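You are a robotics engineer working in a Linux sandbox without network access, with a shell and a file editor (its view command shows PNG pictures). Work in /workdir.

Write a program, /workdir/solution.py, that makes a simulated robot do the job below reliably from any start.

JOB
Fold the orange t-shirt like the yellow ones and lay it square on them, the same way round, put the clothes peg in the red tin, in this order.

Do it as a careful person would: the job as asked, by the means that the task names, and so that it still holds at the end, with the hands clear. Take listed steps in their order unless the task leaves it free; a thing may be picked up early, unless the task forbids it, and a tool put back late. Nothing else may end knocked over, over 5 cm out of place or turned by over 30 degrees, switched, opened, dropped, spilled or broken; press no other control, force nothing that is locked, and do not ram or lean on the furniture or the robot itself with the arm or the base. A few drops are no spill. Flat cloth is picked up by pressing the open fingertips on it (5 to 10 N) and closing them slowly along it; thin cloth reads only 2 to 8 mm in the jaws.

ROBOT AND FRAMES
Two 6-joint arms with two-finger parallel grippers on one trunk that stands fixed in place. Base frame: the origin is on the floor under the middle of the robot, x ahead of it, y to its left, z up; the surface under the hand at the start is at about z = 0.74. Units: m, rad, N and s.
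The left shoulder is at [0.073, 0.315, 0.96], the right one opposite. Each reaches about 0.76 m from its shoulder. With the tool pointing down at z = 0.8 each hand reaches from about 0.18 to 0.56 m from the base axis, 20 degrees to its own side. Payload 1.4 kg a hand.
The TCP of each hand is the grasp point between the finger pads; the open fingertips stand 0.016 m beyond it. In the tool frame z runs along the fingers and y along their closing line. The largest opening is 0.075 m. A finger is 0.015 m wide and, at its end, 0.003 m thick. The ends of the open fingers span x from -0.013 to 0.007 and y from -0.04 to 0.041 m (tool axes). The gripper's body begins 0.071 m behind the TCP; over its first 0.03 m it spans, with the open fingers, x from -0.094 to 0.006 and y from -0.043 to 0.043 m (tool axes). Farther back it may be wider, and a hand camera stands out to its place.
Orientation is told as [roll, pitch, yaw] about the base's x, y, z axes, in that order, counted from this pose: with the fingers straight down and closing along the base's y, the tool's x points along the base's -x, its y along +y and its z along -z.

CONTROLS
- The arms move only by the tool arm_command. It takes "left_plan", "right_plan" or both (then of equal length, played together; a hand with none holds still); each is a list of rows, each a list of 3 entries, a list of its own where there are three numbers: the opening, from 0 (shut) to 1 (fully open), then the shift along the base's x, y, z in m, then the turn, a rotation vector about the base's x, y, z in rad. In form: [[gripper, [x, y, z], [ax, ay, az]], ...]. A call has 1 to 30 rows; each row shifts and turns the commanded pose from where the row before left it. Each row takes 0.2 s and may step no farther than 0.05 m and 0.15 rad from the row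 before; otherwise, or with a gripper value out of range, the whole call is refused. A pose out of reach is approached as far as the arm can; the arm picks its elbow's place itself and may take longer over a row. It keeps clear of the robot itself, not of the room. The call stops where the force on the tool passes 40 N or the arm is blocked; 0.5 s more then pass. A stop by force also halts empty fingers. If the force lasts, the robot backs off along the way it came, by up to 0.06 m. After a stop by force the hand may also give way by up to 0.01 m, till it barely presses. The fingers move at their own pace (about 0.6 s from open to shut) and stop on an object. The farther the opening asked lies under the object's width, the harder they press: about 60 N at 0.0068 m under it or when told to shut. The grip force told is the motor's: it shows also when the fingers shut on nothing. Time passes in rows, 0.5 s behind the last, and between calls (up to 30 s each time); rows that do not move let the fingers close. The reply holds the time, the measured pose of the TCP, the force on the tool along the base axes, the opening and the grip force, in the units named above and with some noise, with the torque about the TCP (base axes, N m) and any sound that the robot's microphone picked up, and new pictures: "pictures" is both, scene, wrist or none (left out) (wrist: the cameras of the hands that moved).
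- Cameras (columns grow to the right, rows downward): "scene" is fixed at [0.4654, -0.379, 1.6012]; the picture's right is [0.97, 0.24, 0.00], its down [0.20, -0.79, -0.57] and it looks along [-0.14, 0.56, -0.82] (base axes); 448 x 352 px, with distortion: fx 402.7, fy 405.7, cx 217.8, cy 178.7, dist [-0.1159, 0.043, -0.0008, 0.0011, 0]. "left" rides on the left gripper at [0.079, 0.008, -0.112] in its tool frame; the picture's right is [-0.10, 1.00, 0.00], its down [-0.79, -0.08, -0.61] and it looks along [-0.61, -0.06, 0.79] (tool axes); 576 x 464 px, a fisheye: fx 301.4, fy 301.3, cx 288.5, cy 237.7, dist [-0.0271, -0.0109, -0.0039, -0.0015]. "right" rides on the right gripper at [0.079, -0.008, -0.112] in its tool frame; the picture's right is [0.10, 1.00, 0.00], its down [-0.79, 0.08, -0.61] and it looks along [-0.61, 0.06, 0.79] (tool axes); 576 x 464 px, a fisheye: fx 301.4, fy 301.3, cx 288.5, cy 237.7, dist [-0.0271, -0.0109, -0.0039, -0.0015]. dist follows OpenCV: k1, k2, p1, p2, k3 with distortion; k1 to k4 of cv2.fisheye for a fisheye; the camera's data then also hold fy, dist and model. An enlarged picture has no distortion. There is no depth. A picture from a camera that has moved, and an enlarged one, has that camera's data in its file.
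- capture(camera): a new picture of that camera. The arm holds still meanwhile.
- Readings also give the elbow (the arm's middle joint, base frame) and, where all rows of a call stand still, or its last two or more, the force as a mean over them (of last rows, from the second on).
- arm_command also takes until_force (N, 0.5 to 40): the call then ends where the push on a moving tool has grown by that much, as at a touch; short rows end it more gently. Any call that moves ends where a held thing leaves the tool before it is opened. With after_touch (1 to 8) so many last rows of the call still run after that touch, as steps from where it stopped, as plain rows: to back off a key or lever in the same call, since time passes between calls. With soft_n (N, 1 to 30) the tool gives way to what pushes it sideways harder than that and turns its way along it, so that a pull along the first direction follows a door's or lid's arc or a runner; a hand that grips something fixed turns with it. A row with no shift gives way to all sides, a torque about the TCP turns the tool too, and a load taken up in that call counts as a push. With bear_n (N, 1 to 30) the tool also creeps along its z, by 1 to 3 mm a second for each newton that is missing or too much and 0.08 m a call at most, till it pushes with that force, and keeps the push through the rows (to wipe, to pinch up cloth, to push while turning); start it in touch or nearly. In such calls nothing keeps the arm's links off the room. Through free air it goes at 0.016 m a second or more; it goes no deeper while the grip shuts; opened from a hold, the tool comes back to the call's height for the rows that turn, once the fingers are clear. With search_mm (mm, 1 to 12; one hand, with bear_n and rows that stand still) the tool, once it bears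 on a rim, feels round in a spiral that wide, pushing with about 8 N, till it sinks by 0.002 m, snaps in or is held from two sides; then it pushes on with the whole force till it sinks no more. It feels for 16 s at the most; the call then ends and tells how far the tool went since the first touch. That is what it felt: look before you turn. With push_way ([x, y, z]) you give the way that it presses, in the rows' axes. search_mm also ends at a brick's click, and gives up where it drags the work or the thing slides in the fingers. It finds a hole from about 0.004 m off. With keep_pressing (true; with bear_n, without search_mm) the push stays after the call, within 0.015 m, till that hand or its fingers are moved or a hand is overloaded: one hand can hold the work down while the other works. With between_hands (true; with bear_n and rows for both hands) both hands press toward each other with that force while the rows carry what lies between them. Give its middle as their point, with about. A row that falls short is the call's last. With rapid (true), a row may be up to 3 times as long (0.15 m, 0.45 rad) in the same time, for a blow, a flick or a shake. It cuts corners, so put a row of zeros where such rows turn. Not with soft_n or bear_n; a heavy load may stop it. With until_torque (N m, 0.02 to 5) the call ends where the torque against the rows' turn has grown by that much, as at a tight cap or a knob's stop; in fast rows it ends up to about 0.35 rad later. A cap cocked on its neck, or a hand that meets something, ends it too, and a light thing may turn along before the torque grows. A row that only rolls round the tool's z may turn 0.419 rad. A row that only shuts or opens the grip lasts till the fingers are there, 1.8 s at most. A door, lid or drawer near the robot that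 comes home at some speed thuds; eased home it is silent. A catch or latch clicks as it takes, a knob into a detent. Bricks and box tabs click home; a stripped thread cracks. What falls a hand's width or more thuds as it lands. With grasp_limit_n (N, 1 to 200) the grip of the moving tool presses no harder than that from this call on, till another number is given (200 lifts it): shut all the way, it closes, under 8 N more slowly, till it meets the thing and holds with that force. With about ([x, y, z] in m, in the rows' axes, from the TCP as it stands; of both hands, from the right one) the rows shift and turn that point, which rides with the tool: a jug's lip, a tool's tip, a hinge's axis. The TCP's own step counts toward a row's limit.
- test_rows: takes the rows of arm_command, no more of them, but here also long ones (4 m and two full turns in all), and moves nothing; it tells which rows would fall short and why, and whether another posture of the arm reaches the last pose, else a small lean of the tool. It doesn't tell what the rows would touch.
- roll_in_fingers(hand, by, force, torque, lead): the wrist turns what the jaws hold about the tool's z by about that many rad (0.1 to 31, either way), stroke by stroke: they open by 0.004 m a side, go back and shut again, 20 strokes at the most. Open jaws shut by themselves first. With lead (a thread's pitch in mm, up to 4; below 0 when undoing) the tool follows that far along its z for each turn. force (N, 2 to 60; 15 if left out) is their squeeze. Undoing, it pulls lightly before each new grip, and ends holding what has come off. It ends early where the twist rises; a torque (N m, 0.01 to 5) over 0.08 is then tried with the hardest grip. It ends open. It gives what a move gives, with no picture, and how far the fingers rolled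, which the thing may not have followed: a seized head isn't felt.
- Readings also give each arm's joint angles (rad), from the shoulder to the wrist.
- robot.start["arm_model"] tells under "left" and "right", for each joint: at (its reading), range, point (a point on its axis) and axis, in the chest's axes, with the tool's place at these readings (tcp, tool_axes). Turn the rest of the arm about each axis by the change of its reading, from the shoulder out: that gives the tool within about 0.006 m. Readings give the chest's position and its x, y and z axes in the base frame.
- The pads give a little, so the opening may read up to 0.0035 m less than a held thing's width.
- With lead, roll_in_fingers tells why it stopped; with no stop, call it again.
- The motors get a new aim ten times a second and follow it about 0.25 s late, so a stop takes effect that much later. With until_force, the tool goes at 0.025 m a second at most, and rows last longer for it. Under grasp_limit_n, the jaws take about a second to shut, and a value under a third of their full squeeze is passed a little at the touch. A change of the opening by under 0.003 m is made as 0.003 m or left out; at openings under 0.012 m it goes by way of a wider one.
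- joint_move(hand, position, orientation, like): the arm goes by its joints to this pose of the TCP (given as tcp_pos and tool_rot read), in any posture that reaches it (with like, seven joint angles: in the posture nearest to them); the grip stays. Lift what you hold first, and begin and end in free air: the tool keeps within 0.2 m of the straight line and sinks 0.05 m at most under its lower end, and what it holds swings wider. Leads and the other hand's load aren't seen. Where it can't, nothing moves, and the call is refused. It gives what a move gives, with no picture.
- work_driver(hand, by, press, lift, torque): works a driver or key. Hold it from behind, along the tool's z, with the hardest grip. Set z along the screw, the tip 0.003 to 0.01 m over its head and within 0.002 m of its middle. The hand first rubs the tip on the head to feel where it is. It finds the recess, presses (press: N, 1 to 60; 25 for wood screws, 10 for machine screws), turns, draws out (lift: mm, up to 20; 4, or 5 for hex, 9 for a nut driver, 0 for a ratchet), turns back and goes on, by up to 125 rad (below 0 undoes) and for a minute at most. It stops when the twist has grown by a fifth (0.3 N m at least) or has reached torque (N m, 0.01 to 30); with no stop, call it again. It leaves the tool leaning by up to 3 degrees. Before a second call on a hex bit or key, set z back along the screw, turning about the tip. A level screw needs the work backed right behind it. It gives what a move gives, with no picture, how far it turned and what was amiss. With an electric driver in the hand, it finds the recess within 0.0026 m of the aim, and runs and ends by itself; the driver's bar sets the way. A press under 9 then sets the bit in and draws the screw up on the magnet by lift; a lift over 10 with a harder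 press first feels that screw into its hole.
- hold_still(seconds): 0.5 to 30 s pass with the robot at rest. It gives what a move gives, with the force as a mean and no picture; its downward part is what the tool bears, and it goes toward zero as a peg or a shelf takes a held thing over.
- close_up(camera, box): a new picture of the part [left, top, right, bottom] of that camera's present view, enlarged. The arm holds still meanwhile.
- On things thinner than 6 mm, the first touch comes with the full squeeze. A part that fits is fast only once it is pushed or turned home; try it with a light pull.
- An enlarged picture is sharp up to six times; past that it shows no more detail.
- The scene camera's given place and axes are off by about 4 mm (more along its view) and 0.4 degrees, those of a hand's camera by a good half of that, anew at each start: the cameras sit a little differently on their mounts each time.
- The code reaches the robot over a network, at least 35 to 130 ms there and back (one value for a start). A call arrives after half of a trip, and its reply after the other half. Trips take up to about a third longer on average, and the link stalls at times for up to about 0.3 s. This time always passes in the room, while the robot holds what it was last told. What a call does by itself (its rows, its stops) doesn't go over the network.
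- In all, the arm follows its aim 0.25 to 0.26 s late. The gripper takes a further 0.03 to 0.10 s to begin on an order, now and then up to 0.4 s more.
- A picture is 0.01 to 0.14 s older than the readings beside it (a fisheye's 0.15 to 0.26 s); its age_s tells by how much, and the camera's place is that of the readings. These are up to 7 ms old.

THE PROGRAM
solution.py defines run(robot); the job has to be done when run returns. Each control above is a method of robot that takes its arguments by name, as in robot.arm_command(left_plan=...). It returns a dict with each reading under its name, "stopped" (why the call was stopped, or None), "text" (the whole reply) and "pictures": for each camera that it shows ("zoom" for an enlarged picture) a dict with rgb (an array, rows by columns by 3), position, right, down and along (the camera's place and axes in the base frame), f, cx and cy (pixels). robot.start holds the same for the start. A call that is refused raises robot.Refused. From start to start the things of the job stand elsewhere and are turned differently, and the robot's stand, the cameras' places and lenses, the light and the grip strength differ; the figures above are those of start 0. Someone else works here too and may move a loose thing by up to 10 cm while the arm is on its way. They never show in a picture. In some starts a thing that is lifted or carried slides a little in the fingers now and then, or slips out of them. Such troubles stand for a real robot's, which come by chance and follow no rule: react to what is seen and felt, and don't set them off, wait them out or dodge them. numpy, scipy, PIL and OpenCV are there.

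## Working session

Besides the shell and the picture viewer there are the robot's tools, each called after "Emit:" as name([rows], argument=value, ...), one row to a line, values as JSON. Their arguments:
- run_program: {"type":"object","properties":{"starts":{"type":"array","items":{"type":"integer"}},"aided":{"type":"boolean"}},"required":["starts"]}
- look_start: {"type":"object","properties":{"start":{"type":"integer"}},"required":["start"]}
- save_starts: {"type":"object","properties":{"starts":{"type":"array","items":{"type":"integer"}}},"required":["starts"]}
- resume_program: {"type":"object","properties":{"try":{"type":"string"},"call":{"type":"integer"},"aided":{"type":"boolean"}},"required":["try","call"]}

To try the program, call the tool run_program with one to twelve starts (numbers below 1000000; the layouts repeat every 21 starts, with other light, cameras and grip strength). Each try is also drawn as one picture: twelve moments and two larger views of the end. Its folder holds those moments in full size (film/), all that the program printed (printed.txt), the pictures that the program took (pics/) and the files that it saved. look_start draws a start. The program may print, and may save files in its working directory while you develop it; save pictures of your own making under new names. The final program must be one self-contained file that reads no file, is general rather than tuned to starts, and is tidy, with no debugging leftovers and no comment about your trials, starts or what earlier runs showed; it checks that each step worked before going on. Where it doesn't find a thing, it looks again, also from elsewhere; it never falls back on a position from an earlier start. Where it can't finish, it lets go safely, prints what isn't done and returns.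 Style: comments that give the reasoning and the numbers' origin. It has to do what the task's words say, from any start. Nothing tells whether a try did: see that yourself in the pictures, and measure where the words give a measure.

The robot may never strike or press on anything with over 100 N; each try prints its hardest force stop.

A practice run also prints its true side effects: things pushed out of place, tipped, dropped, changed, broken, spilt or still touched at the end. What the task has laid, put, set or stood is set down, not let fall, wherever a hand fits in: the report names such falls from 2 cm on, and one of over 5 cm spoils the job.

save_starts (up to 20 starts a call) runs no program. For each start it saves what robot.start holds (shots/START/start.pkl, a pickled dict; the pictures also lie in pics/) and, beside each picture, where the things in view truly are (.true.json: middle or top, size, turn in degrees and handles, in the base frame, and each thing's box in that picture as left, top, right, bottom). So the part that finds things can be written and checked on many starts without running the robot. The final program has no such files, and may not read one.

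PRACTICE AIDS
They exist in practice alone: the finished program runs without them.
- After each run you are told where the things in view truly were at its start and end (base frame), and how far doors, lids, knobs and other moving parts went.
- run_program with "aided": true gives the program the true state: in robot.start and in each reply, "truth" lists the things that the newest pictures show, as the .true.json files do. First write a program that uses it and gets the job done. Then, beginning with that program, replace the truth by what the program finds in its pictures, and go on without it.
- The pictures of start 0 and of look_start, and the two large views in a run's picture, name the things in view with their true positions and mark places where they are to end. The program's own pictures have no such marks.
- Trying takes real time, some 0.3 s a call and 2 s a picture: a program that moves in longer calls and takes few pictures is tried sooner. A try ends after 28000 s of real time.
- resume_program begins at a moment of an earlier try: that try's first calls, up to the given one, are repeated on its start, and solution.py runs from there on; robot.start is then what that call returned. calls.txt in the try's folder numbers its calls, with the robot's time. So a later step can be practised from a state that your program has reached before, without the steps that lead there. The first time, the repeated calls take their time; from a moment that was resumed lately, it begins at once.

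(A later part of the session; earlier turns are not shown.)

View /workdir/dev/o.png

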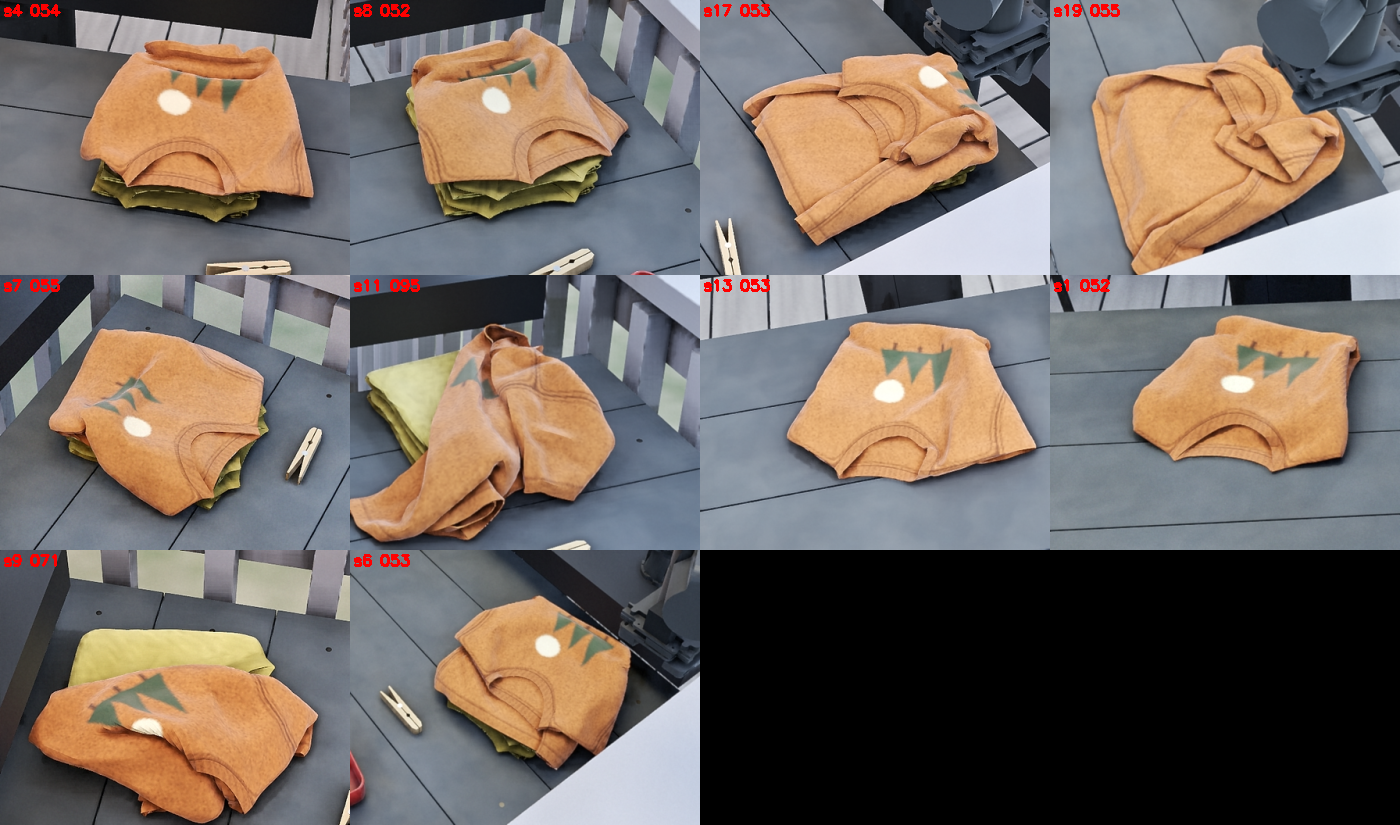

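```bash
cd /workdir/dev; ls; cat c2.py dbg.py v1.py
```

```text
base.py
c2.py
cdata.pkl
cmodel.py
col.py
core.py
cpar.npy
cpar.pkl
d1.py
d2.py
d3.py
dbg.py
e1.py
e2.py
e3.py
e4.py
e5.py
e6.py
e7.py
e8.py
f2.py
fake.py
fitc.py
fitc2.py
log.sh
m_left0.png
m_left1.png
m_right0.png
m_right1.png
m_scene0.png
m_scene1.png
mk.sh
mont.py
o.png
o1.py
o2.py
o3.py
o4.py
ov.py
reach.py
s1.py
sheet.py
v1.py
zs.py
import numpy as np, cv2
from scipy.spatial.transform import Rotation as Rot
SIDES=('left','right'); UP=np.array([0,0,1.]); TABLE=0.74; D=np.radians
DOWN=np.diag([-1.,1.,-1.]); TIP=np.array([-0.003,0,0.014])
BASE={'left':np.array([0.06,0.3,0.96]),'right':np.array([0.06,-0.3,0.96])}
def rot(v): return Rot.from_rotvec(v).as_matrix()
def rvec(R): return Rot.from_matrix(R).as_rotvec()
def tool(yaw=0.,pitch=0.,roll=0.): return rot([0,0,yaw])@rot([0,-pitch,0])@rot([roll,0,0])@DOWN
def unit(a): return np.array([np.cos(a),np.sin(a),0.])
def slerp(A,B,t): return rot(t*rvec(B@A.T))@A
def bearing(d): return np.arctan2(d[1],d[0])
def flat(d): return np.hypot(d[0],d[1])
def joints(h,tip,R):
    w=tip-R@(TIP+[0.044,0,0.1663])-BASE[h]; z=R[...,2]; x=R[...,0]
    az=np.arctan2(w[...,1],w[...,0]); c,s=np.cos(az),np.sin(az)
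    zr=z[...,0]*c+z[...,1]*s; pitch=np.arctan2(z[...,2],zr); q5=np.arcsin(np.clip(z[...,1]*c-z[...,0]*s,-1,1))
    r=np.hypot(w[...,0],w[...,1])-0.02-0.074*np.cos(pitch); up=w[...,2]-0.074*np.sin(pitch); d=np.hypot(r,up)
    q4=np.arctan2(up,r)-np.arccos(np.clip((d*d+0.2522**2-0.264**2)/(2*d*0.2522),-1,1))-0.24-pitch
    a=np.stack([np.sin(pitch)*c,np.sin(pitch)*s,-np.cos(pitch)],-1)
    q6=np.arctan2((np.cross(a,x)*z).sum(-1),(a*x).sum(-1))
    return d,q4,q5,q6
def strain(h,tip,R,spare):
    d,q4,q5,q6=joints(h,tip,R)
    return np.maximum.reduce([d-0.516+spare,0.1*(abs(q4)-1.54)+spare,0.1*(abs(q5)-1.54)+spare,0.1*(abs(q6)-2.06)+spare,0*d])
def lean(h,tip,R,spare=0.012):
    ax=np.cross(tip-BASE[h],UP); Rs=rot(np.arange(0,1.6,0.01)[:,None]*ax/np.linalg.norm(ax))@R
    e=strain(h,tip,Rs,spare); i=np.argmin(e+0.004*np.arange(len(e))*0.01)
    return Rs[i],e[i]-spare
def project(p,X):
    d=np.asarray(X,float)-p['position']
    x,y,z=d@p['right'],d@p['down'],d@p['along']
    fy=p.get('fy',p['f'])
    if p.get('model')=='fisheye':
        r=np.hypot(x,y); t=np.arctan2(r,z); k=p['dist']
        td=t*(1+k[0]*t**2+k[1]*t**4+k[2]*t**6+k[3]*t**8); s=td/np.maximum(r,1e-9)
        u,v=x*s,y*s; ok=t<1.15
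    else:
        ok=z>0.01; z=np.where(ok,z,1); u,v=x/z,y/z
        if 'dist' in p and p.get('model')=='radial':
            k1,k2,p1,p2,k3=p['dist']; r2=u*u+v*v; ok=ok&(r2<1.2); g=1+k1*r2+k2*r2**2+k3*r2**3
            u,v=u*g+2*p1*u*v+p2*(r2+2*u*u), v*g+p1*(r2+2*v*v)+2*p2*u*v
    return np.stack([np.where(ok,p['f']*u+p['cx'],-1e4),np.where(ok,fy*v+p['cy'],-1e4)],-1)
class Bot:
    def __init__(s,robot):
        s.r=robot; s.last=robot.start; s.cam=robot.start['pictures'].get('scene') or robot.capture(camera='scene')['pictures']['scene']
        s.grip={h:min(1.,s.last[h+'_width']/0.075) if s.last[h+'_width']>0.012 else 0. for h in SIDES}
    def pos(s,h): return np.array(s.last[h+'_tcp_pos'])
    def R(s,h): return Rot.from_euler('xyz',s.last[h+'_tool_rot']).as_matrix()@DOWN
    def tip(s,h): return s.pos(h)+s.R(h)@TIP
    def say(s,tag,hs,want=None):
        L=s.last
        for h in hs:
            e='' if want is None else f"err={((s.tip(h)-want[h][0])*1000).round().astype(int).tolist()}"
            print(f"{L['time']:5.1f} {tag} {h[0]} {s.tip(h).round(3).tolist()} r={np.round(L[h+'_tool_rot'],2).tolist()} Fz={L[h+'_wrist_force'][2]} w={L[h+'_width']} g={L[h+'_finger_force']}",e,L['stopped'] or '',*[f'!! {k[-20:]}: {v}' for k,v in L.items() if k.startswith(h+' ') and 'joints allow' not in k or 'sound' in k])
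    def send(s,rows,**kw):
        s.last=s.r.arm_command(**{h+'_plan':r for h,r in rows.items()},**kw)
        for h in rows: s.grip[h]=rows[h][-1][0]
        return not s.last['stopped'] and not any('out of reach' in k for k in s.last)
    def plan(s,way,speed,turn,spare):
        hs=list(way); cur={h:(s.tip(h),s.R(h)) for h in hs}; pose={h:(s.pos(h),s.R(h)) for h in hs}; rows={h:[] for h in hs}
        for i in range(len(way[hs[0]])):
            end={h:(np.array(way[h][i][0],float),lean(h,np.array(way[h][i][0],float),way[h][i][1],spare)[0]) for h in hs}
            n=int(max(1,np.ceil(max(max(np.linalg.norm(end[h][0]-cur[h][0])/speed,np.linalg.norm(rvec(end[h][1]@cur[h][1].T))/turn) for h in hs)/0.2)))
            for j in range(1,n+1):
                d={}
                for h in hs:
                    t=cur[h][0]+(end[h][0]-cur[h][0])*j/n
                    R,e=lean(h,t,slerp(cur[h][1],end[h][1],j/n),spare)
                    if e>0: print('  unreachable',h,t.round(3),round(e,3))
                    p=t-R@TIP; d[h]=(p-pose[h][0],rvec(R@pose[h][1].T)); pose[h]=(p,R)
                m=int(np.ceil(max(max(np.linalg.norm(a)/0.049,np.linalg.norm(b)/0.148) for a,b in d.values())+1e-9))
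                for h in hs: rows[h]+=[[s.grip[h],(d[h][0]/m).tolist(),(d[h][1]/m).tolist()]]*m
            cur=end
        return rows
    def move(s,tag='',speed=0.2,turn=0.74,tol=None,spare=0.012,kw={},**way):
        way={h:(w if isinstance(w,list) else [w]) for h,w in way.items()}; end={h:w[-1] for h,w in way.items()}
        rows=s.plan(way,speed,turn,spare); ok=True
        for i in range(0,len(next(iter(rows.values()))),30):
            ok=s.send({h:rows[h][i:i+30] for h in way},**kw); s.say(tag,way,end)
            if not ok: break
        for _ in range(2):
            if s.last['stopped']: break
            off={h:[end[h]] for h in way if not ok or tol and np.linalg.norm(s.tip(h)-end[h][0])>tol}
            if not off: break
            if not ok: spare+=0.01
            ok=s.send({h:r[:30] for h,r in s.plan(off,min(speed,0.1),turn,spare).items()},**kw); s.say(tag+'+',off,end)
        return ok
    def jaws(s,seq,creep=0.,**kw):
        n=max(len(v) for v in seq.values())
        ok=s.send({h:[[float(g),[0,0,creep],[0,0,0]] for g in list(v)+[v[-1]]*(n-len(v))] for h,v in seq.items()},**kw); s.say('jaws',seq); return ok
    def pinch(s,op=0.45,n=7,kw={},least=0.0012,**tg):
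        at={}
        for _ in range(3):
            for h in tg: s.grip[h]=op
            s.move('above',**{h:(tg[h][0]+0.035*UP,tg[h][1]) for h in tg})
            s.move('near',speed=0.1,tol=0.006,**{h:(tg[h][0]+0.012*UP,tg[h][1]) for h in tg})
            press=dict(bear_n=n,push_way=[0,0,-1])
            s.jaws({h:[op]*6 for h in tg},**press,**kw); at.update({h:s.tip(h) for h in tg}); s.touch=s.last['pictures']
            s.jaws({h:list(np.linspace(op,0,int(op*14)+3)[1:])+[0,0] for h in tg},creep=-0.0002,**press)
            s.send({h:[[0,[0,0,0.01],[0,0,0]]]*4 for h in tg},**kw); s.say('up',tg)
            tg={h:v for h,v in tg.items() if s.last[h+'_width']<least}
            if not tg: break
            s.jaws({h:[op] for h in tg})
        return at
    def zoom(s,pts):
        p=s.cam; uv=project(p,np.array(pts,float)); H,W=p['rgb'].shape[:2]
        a=np.clip(uv.min(0),0,[W,H]); b=np.clip(uv.max(0),0,[W,H])
        return s.r.close_up(camera='scene',box=[int(a[0]),int(a[1]),int(b[0]),int(b[1])])['pictures']['zoom']
    def near(s,c,d=0.1): return s.zoom([np.array(c)+d*np.array([i,j,k]) for i in(-1,1) for j in(-1,1) for k in(-.4,.4)])
def frame(t):
    c=np.array(t['own_corners']); o=(c[0]+c[1])/2; u=np.array(t['neck'])-o; u[2]=0; u/=np.linalg.norm(u); return o,u,np.cross(UP,u),np.arctan2(u[1],u[0])
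import builtins
def print(*a,**k):
    with open('log.txt','a') as f: builtins.print(*a,file=f)
def things(robot,name): return [t for t in robot.capture(camera='scene')['truth'] if t['name'].startswith(name)]
NECKS= [[0.661, -0.06], [0.698, -0.138], [0.635, -0.036], [0.613, -0.184], [0.692, -0.062], [0.645, -0.166], [0.653, -0.164], [0.663, -0.164], [0.661, -0.129], [0.631, -0.162], [0.632, -0.186], [0.688, -0.077], [0.626, -0.223], [0.764, -0.159], [0.64, -0.099], [0.63, -0.126], [0.654, -0.041], [0.704, -0.151], [0.619, -0.1], [0.702, -0.043], [0.639, -0.024]]
def layout(robot): return int(np.argmin(np.linalg.norm(np.array(NECKS)-[t for t in robot.start['truth'] if t['name'].startswith('orange')][0]['neck'][:2],axis=1)))
from scipy import ndimage as ndi
def sample(pic,X,img=None):
    uv=project(pic,X).astype(np.float32); img=pic['rgb'] if img is None else img; H,W=img.shape[:2]
    seen=(uv[...,0]>=0)&(uv[...,0]<=W-1)&(uv[...,1]>=0)&(uv[...,1]<=H-1)
    return cv2.remap(img,uv[...,0],uv[...,1],cv2.INTER_LINEAR),seen
def patch(o,a,us,vs,res=0.002):
    U,V=np.meshgrid(np.arange(*us,res),np.arange(*vs,res),indexing='ij')
    return o+U[...,None]*unit(a)+V[...,None]*unit(a+np.pi/2),U,V
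def grey(pic):
    c,seen=sample(pic,patch(np.array([0,0,TABLE]),0,(0.22,0.78),(-0.45,0.43),0.01)[0]); c=c[seen].astype(float)
    c=c[(c.max(1)-c.min(1)<0.33*c.max(1))&(c.max(1)>50)]
    return np.median(c,0)
def hsv(c,g):
    h=cv2.cvtColor((c/g).astype(np.float32),cv2.COLOR_RGB2HSV); return (h[...,0]+60)%360-60,h[...,1],h[...,2]
def orange(c,g):
    h,s,v=hsv(c,g); return (h>14)&(h<35.5)&(s>0.42)&(v>0.6)
def biggest(m):
    l,n=ndi.label(ndi.binary_opening(m))
    return ndi.binary_fill_holes(l==1+np.argmax(np.bincount(l.ravel())[1:])) if n else m&False
```

```bash
cd /workdir/dev; cat s1.py e8.py; cat mk.sh log.sh zs.py ov.py
```

```text
def stage1(b,robot):
    o,u,v,a=frame([t for t in robot.start['truth'] if t['name'].startswith('orange')][0])
    Ph=o+0.02*u+0.0945*v; Ps=o+0.415*u+0.0945*v; B=BASE['right']
    d=0
    while flat(Ps-d*u-B)>0.62 and (Ph-d*u)[0]>0.21: d+=0.005
    b.grip['left']=0.4; b.grip['right']=0.4
    b.move('clear',speed=0.24,left=[(np.array([0.3,0.25,0.95]),tool(0)),(Ph+0.06*UP,tool(a,-0.3))],right=[(np.array([0.38,-0.2,0.93]),tool(0,0.3)),(np.array([0.52,-0.28,0.87]),tool(0,0.6))])
    b.pinch(op=0.4,left=(Ph,tool(a,-0.3)))
    b.move('pull',speed=0.1,left=(Ph-d*u+0.02*UP,tool(a-0.3,-0.3,-0.6)))
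    t=things(robot,'orange')[0]
    c=np.array(t['own_corners']); v2=c[3]-c[2]; v2[2]=0; v2/=np.linalg.norm(v2); u2=np.cross(v2,UP); a2=bearing(u2)
    Ps=np.array(t['neck'])-0.024*u2+0.0945*v2; az=bearing(Ps-B)
    b.pinch(op=0.4,right=(Ps,tool((a2+az)/2,D(35))))
    at=D(-20); ut=unit(at); vt=np.cross(UP,ut); H=np.array([0.296,0.085,TABLE]); L=0.388
    def line(P,ang,pl=0.,pr=0.,rl=0.,dz=0.): return (P,tool(ang,pl,rl)),(P+L*unit(ang)+dz*UP,tool(ang+0.3,pr))
    def both(tag,ls,**k): b.move(tag,left=[l[0] for l in ls],right=[l[1] for l in ls],**k)
    P0=b.tip('left'); d=b.tip('right')-P0; a0=bearing(d); print('L0',np.linalg.norm(d)); P0[2]=TABLE
    S=H+0.02*vt+0.36*UP
    both('lift',[line(P0+0.09*UP+[0,0.02,0],a0-0.08,-0.2,D(35),-0.6)]+[line(P0+(S-P0)*[k*k,k,0]+(0.1+0.26*min(1,k*1.6))*UP,a0+(at-a0)*k,0.3*k,D(35),-0.6*(1-k),0.045*k) for k in (0.25,0.5,0.75,1)],speed=0.15)
    both('leg1',[line(H-0.06*vt+0.31*UP,at,0.2,0.3,dz=0.005)],speed=0.1)
    both('leg1',[line(H-0.16*vt+0.235*UP,at,0.2,0.3,-0.3,dz=0.01)],speed=0.1)
    both('leg1',[line(H-0.225*vt+0.18*UP,at,0.1,0.3,-0.45,dz=0.012)],speed=0.1)
    Z=[H+i*ut+j*vt+k*UP for i in(-0.04,0.45) for j in(-0.24,0.03) for k in(0,0.05)]
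    both('leg2',[line(H-0.125*vt+0.12*UP,at,0.,0.3,-0.2,dz=0.01)],speed=0.1)
    both('leg2',[line(H+0.012*UP,at,0.,0.3)],speed=0.1)
    b.jaws({h:[0.35] for h in SIDES})
    b.move('up',left=[(b.tip('left')+0.06*UP+0.01*vt,tool(at)),(np.array([0.33,0.2,0.88]),tool(0))],right=[(b.tip('right')+0.06*UP+0.01*vt,b.R('right')),(np.array([0.36,-0.3,0.88]),tool(0.6))])
    return H,at,b.zoom(Z)
def run(robot):
    b=Bot(robot); lay=layout(robot); G=grey(b.cam)
    V={4:(-90,90,0,0,.6),8:(-90,90,0,0,.8),17:(90,90,0,0,.6),19:(90,90,0,0,.8),7:(0,0,0,0,.6),11:(0,0,0,0,.8),13:(-90,90,-90,90,.6),1:(-90,90,-90,90,.8),9:(-90,90,-45,45,.6),6:(45,45,0,0,.6)}[lay]
    yl,yr,el,er=D(V[:4]); op=V[4]; table=V[2]==-90
    t=max([t for t in robot.start['truth'] if t['name'].startswith('folded')],key=lambda t:t['centre'][2])
    H,a,pic=stage1(b,robot); u=unit(a); v=np.cross(UP,u)
    X,U,Vv=patch(H+0.006*UP,a,(-0.08,0.5),(-0.26,0.06)); c,seen=sample(pic,X); m=biggest(orange(c,G))
    rows=[i for i in range(len(U)) if 0.12<U[i,0]<0.28 and m[i].any()]; vl=np.median([Vv[i][m[i]].max() for i in rows]); vr=np.median([Vv[i][m[i]].min() for i in rows])
    uu=np.median([U[:,j][m[:,j]].min() for j in range(m.shape[1]) if vr+0.02<Vv[0,j]<vl-0.02]); print('edges',vl,vr,uu,U[m].max())
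    M=H+(uu+0.205)*u+(vl+vr)/2*v+0.006*UP; w=(vl-vr)/2-(0.016 if yl else op*0.0375-0.008)
    ll0=-0.55 if yl<0 else -0.1; lr0=0.55 if yl<0 else 0.7 if yl>0 else 0.1
    at=b.pinch(op=op,kw=dict(pictures='wrist'),left=(M+w*v,rot(u*ll0)@tool(a+yl)),right=(M-(w+0.004)*v,rot(u*lr0)@tool(a+yr)))
    W=flat(at['left']-at['right'])+0.006; print('W',W); M=(b.tip('left')+b.tip('right'))/2
    def pair(P,a,f=0.,k=0.,ll=None):
        u=unit(a); v=np.cross(UP,u); y1=yl+(el-yl)*f; y2=yr+(er-yr)*f; w=W/2-0.0075*(1-np.cos(y1-yl))
        if ll is None: ll=ll0
        return (P+w*v,rot(v*0.4*k)@rot(u*ll)@tool(a+y1)),(P-w*v,rot(v*0.4*k)@rot(u*(0.25+0.4*np.sin(y2)+(0.15 if yl<0 and not table else 0)))@tool(a+y2))
    def both(tag,ls,**k): b.move(tag,left=[l[0] for l in ls],right=[l[1] for l in ls],**k)
    both('lift',[pair(M+0.26*UP,a)],speed=0.12)
    if table:
        A=a; N=M-0.17*u; N[2]=TABLE; kk=0; ll=None
        both('carry',[pair(N+0.27*u+0.235*UP,a)],speed=0.15,tol=0.015)
    else:
        A=D(t['yaw']+90); N=np.array(t['centre'][:2]+[0.782])-0.1*unit(A); kk=1; ll=-0.1
        both('carry',[pair(np.array([0.46,0.12,1.03]),(a+A)/2),pair(N+0.27*unit(A)+0.235*UP,A,0.25*(yl<0),ll=ll-0.1)],speed=0.15,tol=0.015)
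    U=unit(A); Z=[N+i*U+j*np.cross(UP,U)+k*UP for i in (-0.04,0.27) for j in (-0.13,0.13) for k in (-0.04,0.06)]
    b.near(N+0.25*U+0.1*UP,0.14)
    both('lay',[pair(N+0.21*U+0.195*UP,A,0.3,0.2*kk,ll),pair(N+0.12*U+0.13*UP,A,0.45,0.5*kk,ll)],speed=0.1)
    b.zoom(Z)
    both('lay',[pair(N+0.04*U+0.05*UP,A,0.8,0.8*kk,ll),pair(N+0.02*UP,A,1,kk,ll)],speed=0.1,tol=0.01,kw=dict(pictures='wrist'))
    if yl==0:
        b.jaws({h:[0]*6 for h in SIDES},bear_n=2,push_way=[0,0,-1])
        vv=np.cross(UP,U)*(op*0.0375-0.004)/6
        b.send({h:[[op*(i+1)/6,(vv*sg*0.7).tolist(),[0,0,0]] for i in range(6)] for h,sg in zip(SIDES,(1,-1))},bear_n=2,push_way=[0,0,-1])
        b.send({h:[[op,[0,0,0.01],[0,0,0]]]*3 for h in SIDES})
    else: b.jaws({h:[0.35] for h in SIDES})
    b.move('up',speed=0.15,left=[(b.tip('left')+0.06*UP,b.R('left')),(np.array([0.27,0.45,0.99]),tool(0))],right=[(b.tip('right')+0.06*UP,b.R('right')),(np.array([0.28,-0.3,0.93]),tool(0.3))])
    b.zoom(Z); print('N',N.round(3).tolist(),A); print(things(robot,'orange'))
#!/bin/bash
cd /workdir/dev; cat "$@" > ../solution.py; date
#!/bin/bash
d=/workdir/runs/$(printf %03d $1)_start$2; cat $d/log.txt $d/printed.txt 2>/dev/null | sed -e 's/, /,/g' -e 's/  */ /g' -e 's/as far as the arm can: //' | cut -c1-${3:-230}
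"zs.py RUN starts idxs [W] [kind]"
import sys,glob,cv2,numpy as np
W=int(sys.argv[4]) if len(sys.argv)>4 else 280; H=int(W*352/448); kind=sys.argv[5] if len(sys.argv)>5 else 'zoom'
rows=[]
for s in sys.argv[2].split(','):
    fs=sorted(glob.glob(f'/workdir/runs/{int(sys.argv[1]):03d}_start{s}/pics/*{kind}.png')); ims=[]
    for n in sys.argv[3].split(','):
        try: f=fs[int(n)]; im=cv2.resize(cv2.imread(f),(W,H),interpolation=cv2.INTER_AREA); cv2.putText(im,f's{s} '+f.split('/')[-1][:3],(3,15),0,0.5,(0,0,255),2)
        except IndexError: im=np.zeros((H,W,3),np.uint8)
        ims.append(im)
    rows.append(ims)
if len(rows[0])==1:
    ims=[r[0] for r in rows]; c=min(len(ims),max(1,1400//W))
    while len(ims)%c: ims.append(0*ims[0])
    rows=[ims[i:i+c] for i in range(0,len(ims),c)]
cv2.imwrite('/workdir/dev/o.png',np.vstack([np.hstack(r) for r in rows]))
"ov.py RUN starts box(x0,x1,y0,y1,z) idx(list of zoom indices) [W]"
import sys,glob
from base import *
x0,x1,y0,y1,z=map(float,sys.argv[3].split(',')); W=int(sys.argv[5]) if len(sys.argv)>5 else 420
rows=[]
for s in sys.argv[2].split(','):
    fs=sorted(glob.glob(f'/workdir/runs/{int(sys.argv[1]):03d}_start{s}/pics/*zoom.png')); ims=[]
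    for n in sys.argv[4].split(','):
        p=loadpic(fs[int(n)][:-4]); res=(y1-y0)/W
        im=grid(ortho(p,z,x0,x1,y0,y1,res),x0,x1,y0,y1,res,0.05); cv2.putText(im,f's{s} {fs[int(n)][-12:-9]}',(40,28),0,0.5,(255,0,0),2); ims.append(im)
    rows.append(ims)
if len(rows[0])==1:
    ims=[r[0] for r in rows]; c=max(1,1400//W)
    if len(ims)>c:
        while len(ims)%c: ims.append(0*ims[0])
    rows=[ims[i:i+c] for i in range(0,len(ims),c)]
save('/workdir/dev/o.png',np.vstack([np.hstack(r) for r in rows]))
```

View /workdir/start0/pics/000_scene.png

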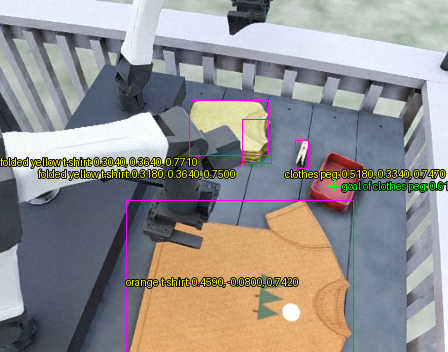

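```bash
cd /workdir/dev; python3 zs.py 12 4,8,7,13,1 1,2,3 420; ls ../runs/012_start1 ../runs/012_start1/film; cat ../shots/0/pics/000_scene.true.json | head -c 2500
```

```text
../runs/012_start1:
calls.txt
film
film.png
log.txt
pics
printed.txt
solution.py

../runs/012_start1/film:
00_0s.png
01_6s.png
02_13s.png
03_19s.png
04_24s.png
05_35s.png
06_42s.png
07_54s.png
08_59s.png
09_65s.png
10_71s.png
11_71s.png
{"time_s": 0.0, "things": [{"name": "orange t-shirt", "centre": [0.459, -0.08, 0.742], "corners": [[0.547, 0.182, 0.743], [0.212, 0.061, 0.742], [0.246, -0.27, 0.742], [0.599, -0.319, 0.743]], "top_z": 0.749, "own_corners": [[0.212, 0.061, 0.742], [0.246, -0.27, 0.742], [0.599, -0.319, 0.743], [0.547, 0.182, 0.743]], "lies_open": 1.0, "neck": [0.661, -0.06, 0.742], "box": [126, 200, 353, 365]}, {"name": "clothes peg", "centre": [0.518, 0.334, 0.747], "size": [0.084, 0.017, 0.015], "yaw": -96.0, "tilt": 0, "foot_top_z": [0.74, 0.755], "box": [295, 140, 308, 168]}, {"name": "peg tin", "top": [0.615, 0.255, 0.744], "size": [0.134, 0.094], "yaw": -107.0}, {"name": "folded yellow t-shirt", "centre": [0.304, 0.364, 0.771], "size": [0.189, 0.229, 0.021], "yaw": -80.0, "tilt": 0, "foot_top_z": [0.761, 0.782], "box": [189, 100, 268, 155]}, {"name": "folded yellow t-shirt", "centre": [0.318, 0.364, 0.75], "size": [0.189, 0.229, 0.021], "yaw": -83.0, "tilt": 0, "foot_top_z": [0.738, 0.762], "box": [242, 119, 271, 163]}]}
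```

View /workdir/dev/o.png

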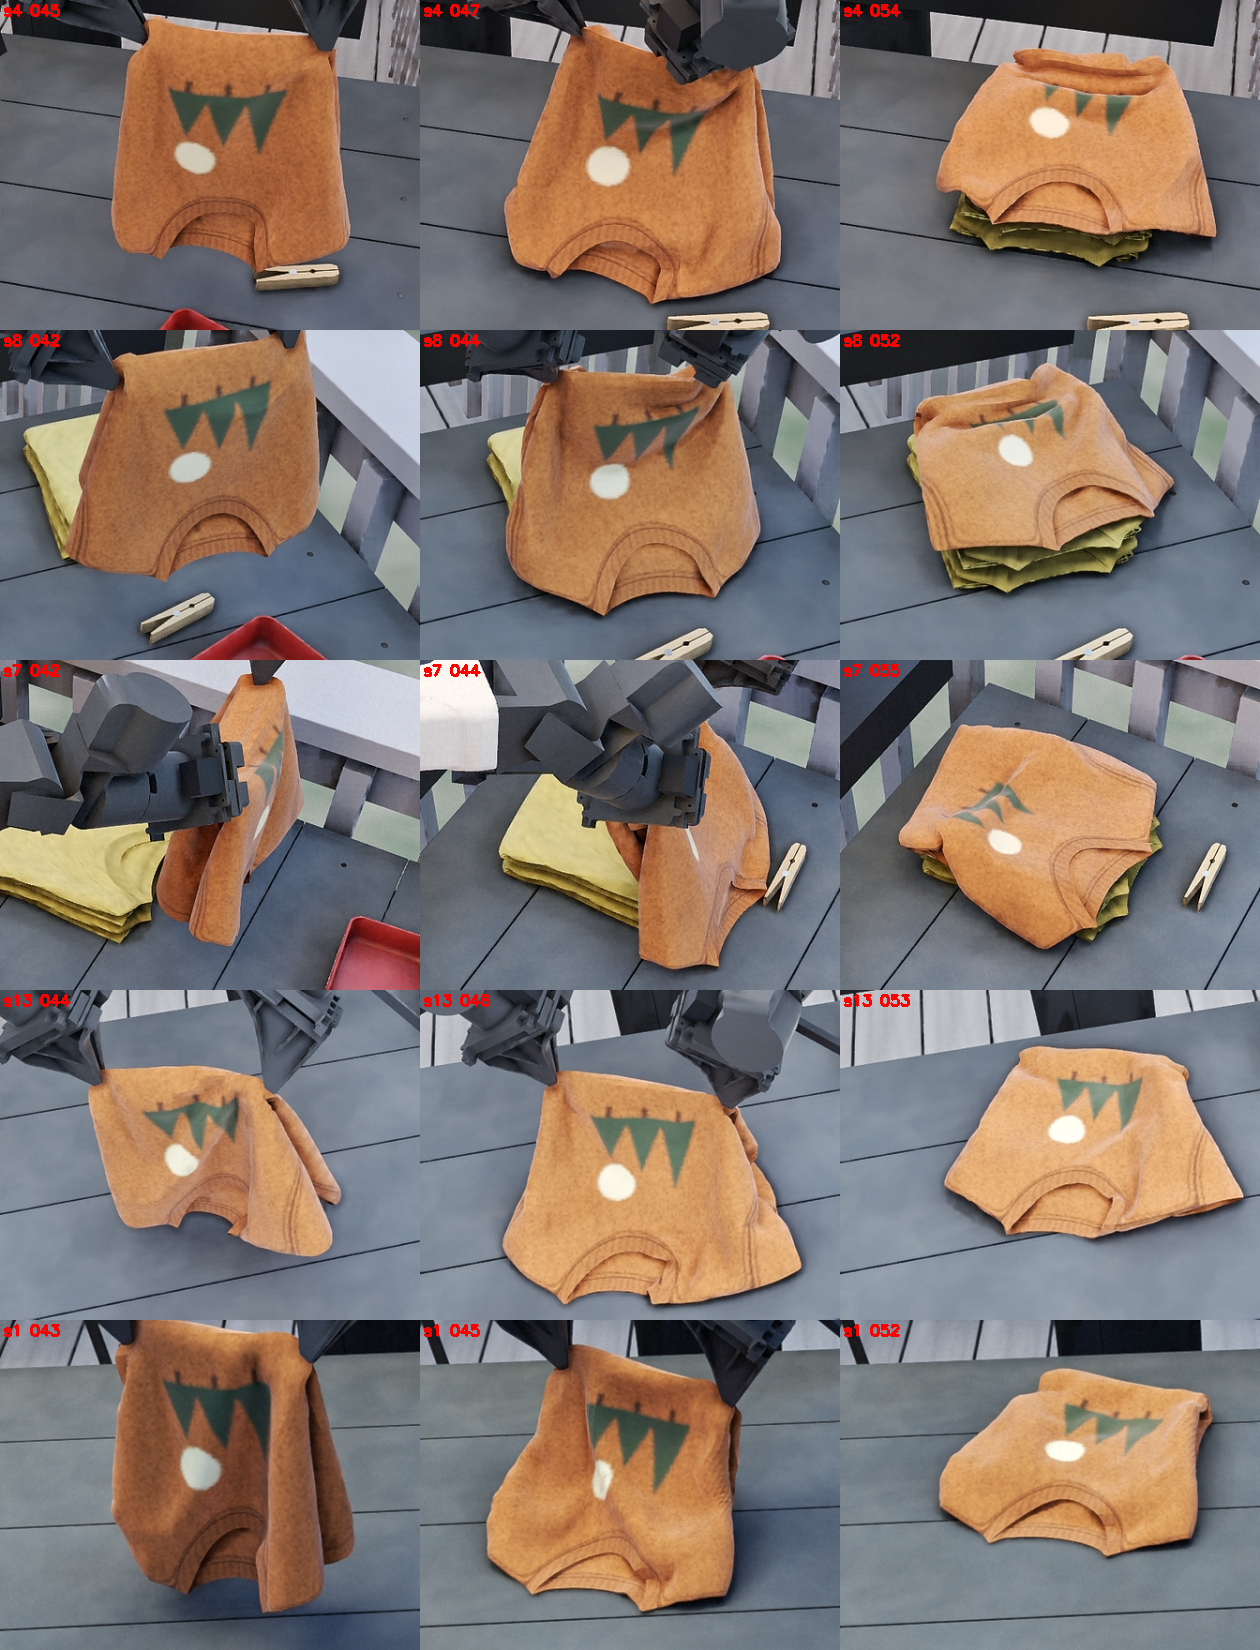

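```bash
cd /workdir/dev; ls -d ../runs/011* ../runs/010*; python3 zs.py 11 $(ls -d ../runs/011* | sed 's/.*start//' | paste -sd,) 0,-3,-2,-1 340; cat f2.py base.py
```

```text
../runs/010_start1
../runs/010_start16
../runs/010_start4
../runs/011_start1
../runs/011_start13
../runs/011_start16
../runs/011_start2
../runs/011_start4
../runs/011_start7
from base import load,truth
from c2 import *
import cmodel
CP=np.load('/workdir/dev/cpar.npy')
def conf(h,tip,R):
    "joint points from the closed form"
    p=tip-R@TIP; W=p-R@np.array([0.044,0,0.1663]); w=W-BASE[h]; az=bearing(w); r=unit(az); n=np.cross(UP,r); z=R[:,2]
    e=z-(z@n)*n; e/=np.linalg.norm(e); a5=np.cross(e,n); P4=W-0.074*e; S=BASE[h]+0.02*r; d=P4-S; L=np.linalg.norm(d)
    el=np.arctan2(d[2],d@r)+np.arccos(np.clip((L*L+0.264**2-0.2522**2)/(2*L*0.264),-1,1)); E=S+0.264*(np.cos(el)*r+np.sin(el)*UP)
    sg=1 if h=='left' else -1
    return p,R,np.array([BASE[h]-0.041*UP,S,E,P4,W+0.0394*a5,W+0.0353*z]),np.array([UP,n,n,n,sg*a5,z])
def clear(**c):
    cf={}; e={}
    for h,(tip,R) in c.items():
        R,e[h]=lean(h,np.array(tip,float),R); cf[h]=[np.array(a)[None] for a in conf(h,np.array(tip,float),R)]
    o,S=cmodel.dists(CP,cf,np.zeros(1)); o={k[0]:int(round(float(v[0])*1000)) for k,v in o.items()}
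    for h in c:
        o['t'+h[0]]=int(np.degrees(np.arccos(-cf[h][1][0][2,2])))
        if e[h]>-0.004: o['X'+h[0]]=int(e[h]*1000)
    return o
def fmt(o): return ' '.join(f'{k}{v}' for k,v in o.items())
def pile(s):
    t=max([x for x in truth(s) if x['name'].startswith('folded')],key=lambda x:x['centre'][2]); return np.array(t['centre'][:2]+[0.782]),D(t['yaw']+90)
import numpy as np, cv2, pickle, json
from scipy.spatial.transform import Rotation as Rot
DOWN=np.diag([-1.,1.,-1.])
def load(s): return pickle.load(open(f'/workdir/shots/{s}/start.pkl','rb'))
def truth(s):
    th={}
    for c in ('scene','left','right'):
        for t in json.load(open(f'/workdir/shots/{s}/pics/000_{c}.true.json'))['things']:
            t.pop('box',None); th[json.dumps(t)]=t
    return list(th.values())
def loadpic(path):
    p=json.load(open(path+'.json')); p={k:(np.array(v) if isinstance(v,list) else v) for k,v in p.items()}
    p['rgb']=cv2.imread(path+'.png')[:,:,::-1].copy(); return p
def project(p,X):
    d=np.asarray(X,float)-p['position']
    x,y,z=d@p['right'],d@p['down'],d@p['along']
    fy=p.get('fy',p['f'])
    if p.get('model')=='fisheye':
        r=np.hypot(x,y); t=np.arctan2(r,z); k=p['dist']
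        td=t*(1+k[0]*t**2+k[1]*t**4+k[2]*t**6+k[3]*t**8); s=td/np.maximum(r,1e-9)
        u,v=x*s,y*s; ok=t<1.15
    else:
        ok=z>0.01; z=np.where(ok,z,1); u,v=x/z,y/z
        if 'dist' in p and p.get('model')=='radial':
            k1,k2,p1,p2,k3=p['dist']; r2=u*u+v*v; ok=ok&(r2<1.2); g=1+k1*r2+k2*r2**2+k3*r2**3
            u,v=u*g+2*p1*u*v+p2*(r2+2*u*u), v*g+p1*(r2+2*v*v)+2*p2*u*v
    return np.stack([np.where(ok,p['f']*u+p['cx'],-1e4),np.where(ok,fy*v+p['cy'],-1e4)],-1)
def ortho(p,z=0.742,x0=0.0,x1=0.95,y0=-0.7,y1=0.7,res=0.002):
    xs=np.arange(x1,x0,-res); ys=np.arange(y1,y0,-res)
    X,Y=np.meshgrid(xs,ys,indexing='ij')
    uv=project(p,np.stack([X,Y,np.full_like(X,z)],-1)).astype(np.float32)
    return cv2.remap(p['rgb'],uv[...,0],uv[...,1],cv2.INTER_LINEAR)
def grid(im,x0=0.0,x1=0.95,y0=-0.7,y1=0.7,res=0.002,step=0.1):
    im=im.copy(); o=im.copy()
    for x in np.arange(np.ceil(x0/step)*step,x1,step):
        r=int(round((x1-x)/res)); cv2.line(o,(0,r),(im.shape[1],r),(0,255,255),1); cv2.putText(im,f'{x:.2f}',(2,r-2),0,0.35,(255,255,0),1)
    for y in np.arange(np.ceil(y0/step)*step,y1,step):
        c=int(round((y1-y)/res)); cv2.line(o,(c,0),(c,im.shape[0]),(0,255,255),1); cv2.putText(im,f'{y:.2f}',(c+2,10),0,0.35,(255,255,0),1)
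    return cv2.addWeighted(im,0.75,o,0.25,0)
def save(n,im): cv2.imwrite(n,im[:,:,::-1])
```

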